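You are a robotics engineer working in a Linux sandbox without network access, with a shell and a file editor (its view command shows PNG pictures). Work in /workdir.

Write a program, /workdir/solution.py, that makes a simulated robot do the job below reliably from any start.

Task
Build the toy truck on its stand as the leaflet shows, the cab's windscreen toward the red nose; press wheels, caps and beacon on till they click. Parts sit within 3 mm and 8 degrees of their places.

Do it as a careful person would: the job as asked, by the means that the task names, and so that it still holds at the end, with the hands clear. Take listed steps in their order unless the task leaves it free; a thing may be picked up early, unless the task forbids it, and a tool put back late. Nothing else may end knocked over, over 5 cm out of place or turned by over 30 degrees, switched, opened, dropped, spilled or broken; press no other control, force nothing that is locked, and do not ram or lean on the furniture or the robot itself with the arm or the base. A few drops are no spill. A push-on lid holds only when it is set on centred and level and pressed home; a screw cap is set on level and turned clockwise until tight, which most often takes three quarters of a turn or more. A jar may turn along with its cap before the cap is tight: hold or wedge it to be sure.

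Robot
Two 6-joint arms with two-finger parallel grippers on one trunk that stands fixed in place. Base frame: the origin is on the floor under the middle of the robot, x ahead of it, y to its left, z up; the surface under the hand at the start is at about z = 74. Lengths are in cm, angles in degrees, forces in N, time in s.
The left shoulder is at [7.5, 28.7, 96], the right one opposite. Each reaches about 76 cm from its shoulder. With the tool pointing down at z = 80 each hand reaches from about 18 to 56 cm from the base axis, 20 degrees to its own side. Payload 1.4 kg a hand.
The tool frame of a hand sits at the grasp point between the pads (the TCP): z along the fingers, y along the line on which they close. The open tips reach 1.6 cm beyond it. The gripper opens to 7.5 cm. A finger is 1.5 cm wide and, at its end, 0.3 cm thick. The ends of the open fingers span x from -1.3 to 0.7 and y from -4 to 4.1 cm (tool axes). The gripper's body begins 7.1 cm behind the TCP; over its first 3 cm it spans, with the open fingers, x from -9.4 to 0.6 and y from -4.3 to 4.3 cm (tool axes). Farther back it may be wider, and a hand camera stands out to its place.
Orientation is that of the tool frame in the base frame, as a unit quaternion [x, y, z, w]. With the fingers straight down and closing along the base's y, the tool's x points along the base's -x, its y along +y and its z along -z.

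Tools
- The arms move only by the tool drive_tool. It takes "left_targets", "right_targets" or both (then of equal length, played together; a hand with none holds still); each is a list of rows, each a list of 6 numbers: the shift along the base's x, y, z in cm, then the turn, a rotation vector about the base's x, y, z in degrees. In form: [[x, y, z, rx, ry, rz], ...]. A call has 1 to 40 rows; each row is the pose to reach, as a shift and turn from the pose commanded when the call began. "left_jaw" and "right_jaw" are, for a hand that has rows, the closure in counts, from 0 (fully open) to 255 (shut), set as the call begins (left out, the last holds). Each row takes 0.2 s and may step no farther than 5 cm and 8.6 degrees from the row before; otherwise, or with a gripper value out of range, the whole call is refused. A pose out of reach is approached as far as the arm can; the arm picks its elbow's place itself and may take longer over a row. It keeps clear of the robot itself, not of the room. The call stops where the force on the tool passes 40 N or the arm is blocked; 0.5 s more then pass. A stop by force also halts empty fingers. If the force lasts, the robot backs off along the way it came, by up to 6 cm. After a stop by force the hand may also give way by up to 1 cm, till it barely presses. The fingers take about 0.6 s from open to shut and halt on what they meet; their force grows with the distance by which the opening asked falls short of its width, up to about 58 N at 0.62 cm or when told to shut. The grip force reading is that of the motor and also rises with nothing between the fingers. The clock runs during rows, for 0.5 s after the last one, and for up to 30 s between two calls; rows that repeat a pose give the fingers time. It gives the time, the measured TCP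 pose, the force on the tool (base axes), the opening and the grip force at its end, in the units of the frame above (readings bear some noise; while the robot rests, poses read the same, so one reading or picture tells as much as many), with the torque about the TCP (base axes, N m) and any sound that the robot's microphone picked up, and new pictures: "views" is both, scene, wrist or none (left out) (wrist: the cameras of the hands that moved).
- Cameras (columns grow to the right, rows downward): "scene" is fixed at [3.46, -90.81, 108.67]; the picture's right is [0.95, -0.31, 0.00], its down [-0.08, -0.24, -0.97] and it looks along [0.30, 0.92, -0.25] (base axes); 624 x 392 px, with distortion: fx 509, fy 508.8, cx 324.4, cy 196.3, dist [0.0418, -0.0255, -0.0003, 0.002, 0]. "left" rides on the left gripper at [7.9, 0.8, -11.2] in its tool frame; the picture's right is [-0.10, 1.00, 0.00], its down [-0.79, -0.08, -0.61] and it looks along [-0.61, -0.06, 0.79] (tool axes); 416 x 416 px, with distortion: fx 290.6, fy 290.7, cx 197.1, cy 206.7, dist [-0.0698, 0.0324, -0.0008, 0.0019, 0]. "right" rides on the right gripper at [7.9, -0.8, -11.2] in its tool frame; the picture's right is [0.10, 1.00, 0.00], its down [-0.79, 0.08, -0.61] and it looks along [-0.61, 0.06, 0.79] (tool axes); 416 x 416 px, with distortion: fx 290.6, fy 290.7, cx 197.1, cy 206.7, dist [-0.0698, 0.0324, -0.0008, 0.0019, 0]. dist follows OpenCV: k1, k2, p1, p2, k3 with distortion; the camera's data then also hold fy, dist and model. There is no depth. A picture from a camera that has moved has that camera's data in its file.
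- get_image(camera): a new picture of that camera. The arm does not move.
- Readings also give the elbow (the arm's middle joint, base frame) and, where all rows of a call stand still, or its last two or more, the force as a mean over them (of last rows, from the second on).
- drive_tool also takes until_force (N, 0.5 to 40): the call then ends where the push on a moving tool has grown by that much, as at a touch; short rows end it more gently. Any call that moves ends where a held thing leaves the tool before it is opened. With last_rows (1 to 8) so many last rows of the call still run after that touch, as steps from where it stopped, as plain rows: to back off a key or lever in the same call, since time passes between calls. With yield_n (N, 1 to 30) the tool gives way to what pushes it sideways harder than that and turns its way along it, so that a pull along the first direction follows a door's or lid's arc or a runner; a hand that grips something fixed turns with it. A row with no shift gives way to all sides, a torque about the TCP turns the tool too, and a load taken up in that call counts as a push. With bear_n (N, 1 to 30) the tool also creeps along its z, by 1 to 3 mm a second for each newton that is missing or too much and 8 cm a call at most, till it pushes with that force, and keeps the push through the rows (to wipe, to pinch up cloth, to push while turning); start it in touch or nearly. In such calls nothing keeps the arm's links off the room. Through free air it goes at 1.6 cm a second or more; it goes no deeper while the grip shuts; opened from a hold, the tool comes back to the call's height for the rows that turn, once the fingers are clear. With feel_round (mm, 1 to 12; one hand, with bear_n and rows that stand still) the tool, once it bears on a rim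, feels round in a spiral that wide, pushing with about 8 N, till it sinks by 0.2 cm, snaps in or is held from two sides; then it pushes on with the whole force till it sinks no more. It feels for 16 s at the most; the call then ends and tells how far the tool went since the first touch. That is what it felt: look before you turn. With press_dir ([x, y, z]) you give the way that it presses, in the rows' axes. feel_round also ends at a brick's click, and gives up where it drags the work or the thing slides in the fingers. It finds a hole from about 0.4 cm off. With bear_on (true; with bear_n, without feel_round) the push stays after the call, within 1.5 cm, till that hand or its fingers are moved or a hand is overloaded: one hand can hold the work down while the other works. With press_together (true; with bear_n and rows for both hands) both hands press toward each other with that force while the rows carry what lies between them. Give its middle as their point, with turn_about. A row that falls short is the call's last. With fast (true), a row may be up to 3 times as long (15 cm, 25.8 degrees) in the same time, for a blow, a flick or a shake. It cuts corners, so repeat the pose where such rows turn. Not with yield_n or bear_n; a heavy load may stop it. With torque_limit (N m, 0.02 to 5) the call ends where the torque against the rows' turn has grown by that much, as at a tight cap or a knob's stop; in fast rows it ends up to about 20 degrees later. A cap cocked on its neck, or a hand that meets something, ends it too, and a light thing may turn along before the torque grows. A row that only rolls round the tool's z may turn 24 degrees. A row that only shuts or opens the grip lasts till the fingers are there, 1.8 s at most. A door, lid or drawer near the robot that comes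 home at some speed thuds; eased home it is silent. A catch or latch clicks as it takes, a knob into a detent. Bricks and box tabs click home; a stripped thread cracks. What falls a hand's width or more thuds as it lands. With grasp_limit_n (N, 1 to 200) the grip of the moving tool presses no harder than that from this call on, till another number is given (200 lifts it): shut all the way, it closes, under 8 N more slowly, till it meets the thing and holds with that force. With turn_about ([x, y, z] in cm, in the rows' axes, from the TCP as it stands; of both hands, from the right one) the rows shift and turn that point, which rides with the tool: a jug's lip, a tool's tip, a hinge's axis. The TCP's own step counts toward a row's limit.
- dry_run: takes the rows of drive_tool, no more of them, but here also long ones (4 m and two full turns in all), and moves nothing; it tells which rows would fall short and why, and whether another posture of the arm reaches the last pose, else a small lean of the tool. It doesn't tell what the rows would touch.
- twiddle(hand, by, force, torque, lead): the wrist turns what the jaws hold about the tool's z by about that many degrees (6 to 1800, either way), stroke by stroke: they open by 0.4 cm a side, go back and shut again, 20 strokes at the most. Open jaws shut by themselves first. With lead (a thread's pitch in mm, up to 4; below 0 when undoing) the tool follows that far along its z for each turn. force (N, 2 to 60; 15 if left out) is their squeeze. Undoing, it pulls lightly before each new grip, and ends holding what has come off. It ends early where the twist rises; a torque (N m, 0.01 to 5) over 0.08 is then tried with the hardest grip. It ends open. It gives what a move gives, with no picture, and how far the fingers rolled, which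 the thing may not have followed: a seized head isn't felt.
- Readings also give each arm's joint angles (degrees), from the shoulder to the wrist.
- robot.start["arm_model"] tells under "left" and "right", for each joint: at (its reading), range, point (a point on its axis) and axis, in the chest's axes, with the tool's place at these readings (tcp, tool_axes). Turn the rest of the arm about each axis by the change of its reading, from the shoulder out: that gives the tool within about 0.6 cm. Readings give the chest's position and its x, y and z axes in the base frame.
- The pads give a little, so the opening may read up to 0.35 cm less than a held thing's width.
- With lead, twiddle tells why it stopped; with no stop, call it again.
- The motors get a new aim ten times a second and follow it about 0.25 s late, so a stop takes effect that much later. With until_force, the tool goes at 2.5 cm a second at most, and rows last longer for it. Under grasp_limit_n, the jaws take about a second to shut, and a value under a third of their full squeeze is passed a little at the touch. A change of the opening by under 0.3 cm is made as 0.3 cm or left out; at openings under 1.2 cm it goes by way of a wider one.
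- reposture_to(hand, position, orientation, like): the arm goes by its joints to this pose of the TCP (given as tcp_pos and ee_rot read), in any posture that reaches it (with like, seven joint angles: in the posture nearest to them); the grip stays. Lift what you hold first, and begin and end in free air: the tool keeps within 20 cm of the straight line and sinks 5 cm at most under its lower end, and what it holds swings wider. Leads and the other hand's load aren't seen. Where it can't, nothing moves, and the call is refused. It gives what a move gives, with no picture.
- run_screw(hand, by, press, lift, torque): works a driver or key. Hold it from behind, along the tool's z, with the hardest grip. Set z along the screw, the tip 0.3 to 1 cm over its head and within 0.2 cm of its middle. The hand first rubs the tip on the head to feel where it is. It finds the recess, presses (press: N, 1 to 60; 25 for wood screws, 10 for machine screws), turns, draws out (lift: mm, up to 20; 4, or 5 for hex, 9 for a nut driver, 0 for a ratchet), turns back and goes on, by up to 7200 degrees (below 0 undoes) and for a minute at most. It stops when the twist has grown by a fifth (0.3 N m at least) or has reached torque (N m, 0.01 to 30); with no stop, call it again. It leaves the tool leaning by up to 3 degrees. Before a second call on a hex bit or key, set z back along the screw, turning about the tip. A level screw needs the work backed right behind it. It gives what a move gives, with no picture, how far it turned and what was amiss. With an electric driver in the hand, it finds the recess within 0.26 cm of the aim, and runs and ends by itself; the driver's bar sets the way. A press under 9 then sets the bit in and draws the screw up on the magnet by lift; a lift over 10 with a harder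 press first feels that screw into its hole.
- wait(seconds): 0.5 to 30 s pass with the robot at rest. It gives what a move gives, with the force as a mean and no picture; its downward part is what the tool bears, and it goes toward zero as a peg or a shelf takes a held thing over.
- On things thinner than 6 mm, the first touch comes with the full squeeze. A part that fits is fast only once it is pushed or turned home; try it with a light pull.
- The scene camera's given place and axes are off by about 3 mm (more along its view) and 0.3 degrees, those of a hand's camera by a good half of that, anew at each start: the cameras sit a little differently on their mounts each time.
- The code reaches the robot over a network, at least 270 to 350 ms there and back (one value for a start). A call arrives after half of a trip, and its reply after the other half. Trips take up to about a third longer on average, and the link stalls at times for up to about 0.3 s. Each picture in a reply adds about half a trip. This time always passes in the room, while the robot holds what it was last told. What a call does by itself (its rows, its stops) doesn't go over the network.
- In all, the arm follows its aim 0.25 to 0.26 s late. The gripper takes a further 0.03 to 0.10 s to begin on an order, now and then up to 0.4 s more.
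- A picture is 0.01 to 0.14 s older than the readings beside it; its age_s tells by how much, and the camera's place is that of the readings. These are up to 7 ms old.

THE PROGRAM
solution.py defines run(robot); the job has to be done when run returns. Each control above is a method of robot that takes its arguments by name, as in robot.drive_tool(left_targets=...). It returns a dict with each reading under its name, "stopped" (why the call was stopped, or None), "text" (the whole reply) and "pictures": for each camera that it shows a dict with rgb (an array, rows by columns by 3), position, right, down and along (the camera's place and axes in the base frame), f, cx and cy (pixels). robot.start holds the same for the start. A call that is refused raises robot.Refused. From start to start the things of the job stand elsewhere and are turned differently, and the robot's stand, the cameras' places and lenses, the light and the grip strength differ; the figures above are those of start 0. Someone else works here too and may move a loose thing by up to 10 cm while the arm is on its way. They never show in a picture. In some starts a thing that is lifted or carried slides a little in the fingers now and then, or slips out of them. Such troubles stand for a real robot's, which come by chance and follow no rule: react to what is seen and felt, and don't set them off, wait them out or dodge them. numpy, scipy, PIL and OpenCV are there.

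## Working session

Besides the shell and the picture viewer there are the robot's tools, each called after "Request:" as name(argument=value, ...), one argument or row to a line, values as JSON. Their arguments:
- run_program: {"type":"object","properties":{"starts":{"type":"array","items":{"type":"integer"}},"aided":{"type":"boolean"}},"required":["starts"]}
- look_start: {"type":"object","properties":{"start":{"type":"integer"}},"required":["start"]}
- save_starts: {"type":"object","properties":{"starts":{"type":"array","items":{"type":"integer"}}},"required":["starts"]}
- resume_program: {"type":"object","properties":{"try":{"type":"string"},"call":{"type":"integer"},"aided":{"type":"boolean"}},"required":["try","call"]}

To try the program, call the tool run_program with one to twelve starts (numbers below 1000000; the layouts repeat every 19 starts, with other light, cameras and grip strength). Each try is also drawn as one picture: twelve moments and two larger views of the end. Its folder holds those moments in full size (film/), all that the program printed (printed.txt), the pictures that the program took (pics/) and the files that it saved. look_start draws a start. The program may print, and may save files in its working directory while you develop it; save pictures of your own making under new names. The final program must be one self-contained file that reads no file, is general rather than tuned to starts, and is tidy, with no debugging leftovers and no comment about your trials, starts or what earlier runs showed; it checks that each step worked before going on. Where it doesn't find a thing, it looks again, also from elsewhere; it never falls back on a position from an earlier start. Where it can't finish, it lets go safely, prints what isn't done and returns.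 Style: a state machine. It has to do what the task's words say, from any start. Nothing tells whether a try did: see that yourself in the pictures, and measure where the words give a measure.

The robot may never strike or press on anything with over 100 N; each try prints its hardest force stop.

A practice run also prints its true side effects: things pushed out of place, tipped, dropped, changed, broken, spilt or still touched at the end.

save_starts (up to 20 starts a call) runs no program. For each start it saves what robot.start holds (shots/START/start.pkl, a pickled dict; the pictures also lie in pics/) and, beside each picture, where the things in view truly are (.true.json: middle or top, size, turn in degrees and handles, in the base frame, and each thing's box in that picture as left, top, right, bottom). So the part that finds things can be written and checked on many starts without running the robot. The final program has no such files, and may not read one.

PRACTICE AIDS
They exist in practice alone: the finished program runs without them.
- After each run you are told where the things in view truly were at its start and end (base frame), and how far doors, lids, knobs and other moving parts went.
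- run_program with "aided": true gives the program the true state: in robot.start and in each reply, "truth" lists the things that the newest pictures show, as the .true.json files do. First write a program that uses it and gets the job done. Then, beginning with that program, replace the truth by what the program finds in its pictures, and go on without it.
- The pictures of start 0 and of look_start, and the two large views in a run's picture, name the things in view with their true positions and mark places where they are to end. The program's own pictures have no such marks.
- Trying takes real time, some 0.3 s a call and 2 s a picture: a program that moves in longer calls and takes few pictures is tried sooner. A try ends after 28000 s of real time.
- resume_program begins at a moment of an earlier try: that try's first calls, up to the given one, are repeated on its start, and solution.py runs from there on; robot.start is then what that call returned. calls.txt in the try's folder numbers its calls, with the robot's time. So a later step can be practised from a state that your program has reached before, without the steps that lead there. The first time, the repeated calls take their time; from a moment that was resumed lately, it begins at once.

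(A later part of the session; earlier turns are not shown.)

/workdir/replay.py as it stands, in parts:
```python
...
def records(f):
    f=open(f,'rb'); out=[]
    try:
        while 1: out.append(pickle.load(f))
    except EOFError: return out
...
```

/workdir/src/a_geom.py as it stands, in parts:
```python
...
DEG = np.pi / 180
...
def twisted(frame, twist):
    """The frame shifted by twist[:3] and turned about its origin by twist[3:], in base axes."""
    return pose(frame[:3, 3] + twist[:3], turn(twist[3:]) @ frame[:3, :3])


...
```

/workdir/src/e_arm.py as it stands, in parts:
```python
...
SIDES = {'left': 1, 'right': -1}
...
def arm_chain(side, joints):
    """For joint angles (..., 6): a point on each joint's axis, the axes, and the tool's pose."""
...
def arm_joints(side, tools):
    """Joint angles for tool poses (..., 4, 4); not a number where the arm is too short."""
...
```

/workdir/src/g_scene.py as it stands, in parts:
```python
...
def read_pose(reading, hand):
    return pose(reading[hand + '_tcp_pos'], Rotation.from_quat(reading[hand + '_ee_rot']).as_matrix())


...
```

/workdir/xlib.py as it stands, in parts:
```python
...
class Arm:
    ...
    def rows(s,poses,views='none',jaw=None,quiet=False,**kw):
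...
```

```bash
cd /workdir; export OMP_NUM_THREADS=1 OPENBLAS_NUM_THREADS=1; cat > t20.py <<'EOF'
from replay import *
import matplotlib
np.set_printoptions(precision=2,suppress=True,linewidth=200,sign=' ')
log=records(sys.argv[1]+'/log.pkl'); h=sys.argv[2]; s=SIDES[h]
cmd=read_pose(log[0][2],h); rows=[]
for i,(n,kw,r) in enumerate(log):
    if h+'_targets' not in kw: continue
    cmd=twisted(cmd,np.array(kw[h+'_targets'][-1])*[1,1,1,DEG,DEG,DEG]); M=read_pose(r,h); qc,qm=arm_joints(s,cmd),arm_joints(s,M)
    p,ax,_=arm_chain(s,qm); tau=-((np.cross(ax,M[:3,3]-p)/100)@np.array(r[h+'_ft_force'])+ax@np.array(r[h+'_ft_torque']))
    rows.append((qc/DEG,qm/DEG,tau,np.delete(r[h+'_joint angles'],2)))
C,Q,T,J=map(np.array,zip(*rows))
print('q',Q[1]); print('row',log[2][1][h+'_targets'][-1])
for name,X in (('cmd',C),('meas',Q),('jread',J),('tau',T)): print(name,(X[1:57:2]-X[2:58:2]).mean(0),'sd',(X[1:57:2]-X[2:58:2]).std(0))
EOF
sed -i '/import matplotlib/d' t20.py; python3 t20.py runs/013_start12 left
```

```text
q [  30.37   69.66   33.73   57.9   100.4    28.07]
row [np.float64(-0.599771492678198), np.float64(-0.007415382025778519), np.float64(-0.014804346658172795), 0, 0, 0]
cmd [ 0.32 -3.89  7.77 -3.83  0.1   0.31] sd [ 0.  0.  0.  0.  0.  0.]
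meas [ 0.25 -3.24  7.21 -3.26  0.01  0.02] sd [ 0.04  0.4   0.82  0.45  0.06  0.05]
jread [ 0.25 -3.19  7.1  -3.18  0.03  0.02] sd [ 0.06  0.42  0.85  0.43  0.05  0.04]
tau [-0.08  1.08  2.21  2.48  0.04 -0.2 ] sd [ 0.35  0.58  0.63  0.55  0.1   0.06]
```

```bash
cd /workdir; export OMP_NUM_THREADS=1 OPENBLAS_NUM_THREADS=1; cat > t21.py <<'EOF'
from replay import *
np.set_printoptions(precision=2,suppress=True,linewidth=200,sign=' ')
def show(d,h,a,b):
    log=records('runs/'+d+'/log.pkl'); s=SIDES[h]; cmd=read_pose(log[a][2],h)
    for i in range(a+1,b+1):
        n,kw,r=log[i]
        if h+'_targets' not in kw: continue
        cmd=twisted(cmd,np.array(kw[h+'_targets'][-1])*[1,1,1,DEG,DEG,DEG]); M=read_pose(r,h); qc,qm=arm_joints(s,cmd),arm_joints(s,M)
        p,ax,_=arm_chain(s,qm); tau=-((np.cross(ax,M[:3,3]-p)/100)@np.array(r[h+'_ft_force'])+ax@np.array(r[h+'_ft_torque']))
        if i>=b-3: print(d,i,'dq',(qc-qm)/DEG,'tau',tau)
show('008_start0','right',41,50); show('009_start7','left',107,110)
EOF
python3 t21.py
```

```text
008_start0 47 dq [ 0.23  0.78  0.8  -2.19  0.48  0.12] tau [ 0.05  8.14  3.88 -1.11  0.29 -0.03]
008_start0 48 dq [ 0.11  1.17  0.46 -2.58  0.44  0.12] tau [ 0.2   9.31  4.8  -0.99  0.19  0.05]
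008_start0 49 dq [ 0.14  1.02  0.8  -3.36  0.45  0.15] tau [ 0.33  9.31  4.36 -1.33  0.14  0.04]
008_start0 50 dq [ 0.17  1.41  0.83 -3.87  0.59  0.18] tau [ 0.43 10.92  5.2  -1.54  0.19  0.01]
009_start7 108 dq [-0.06  1.17 -0.09 -1.92 -1.21 -0.57] tau [-0.01  2.51  0.88 -0.69 -0.39 -0.17]
009_start7 109 dq [-0.19  1.76  0.51 -5.27 -3.67 -1.96] tau [-1.61  8.21  3.68 -1.59 -0.75 -0.4 ]
009_start7 110 dq [-0.3   2.16  0.24 -7.56 -5.64 -2.71] tau [-1.41 10.55  5.03 -1.79 -1.31 -0.51]
```

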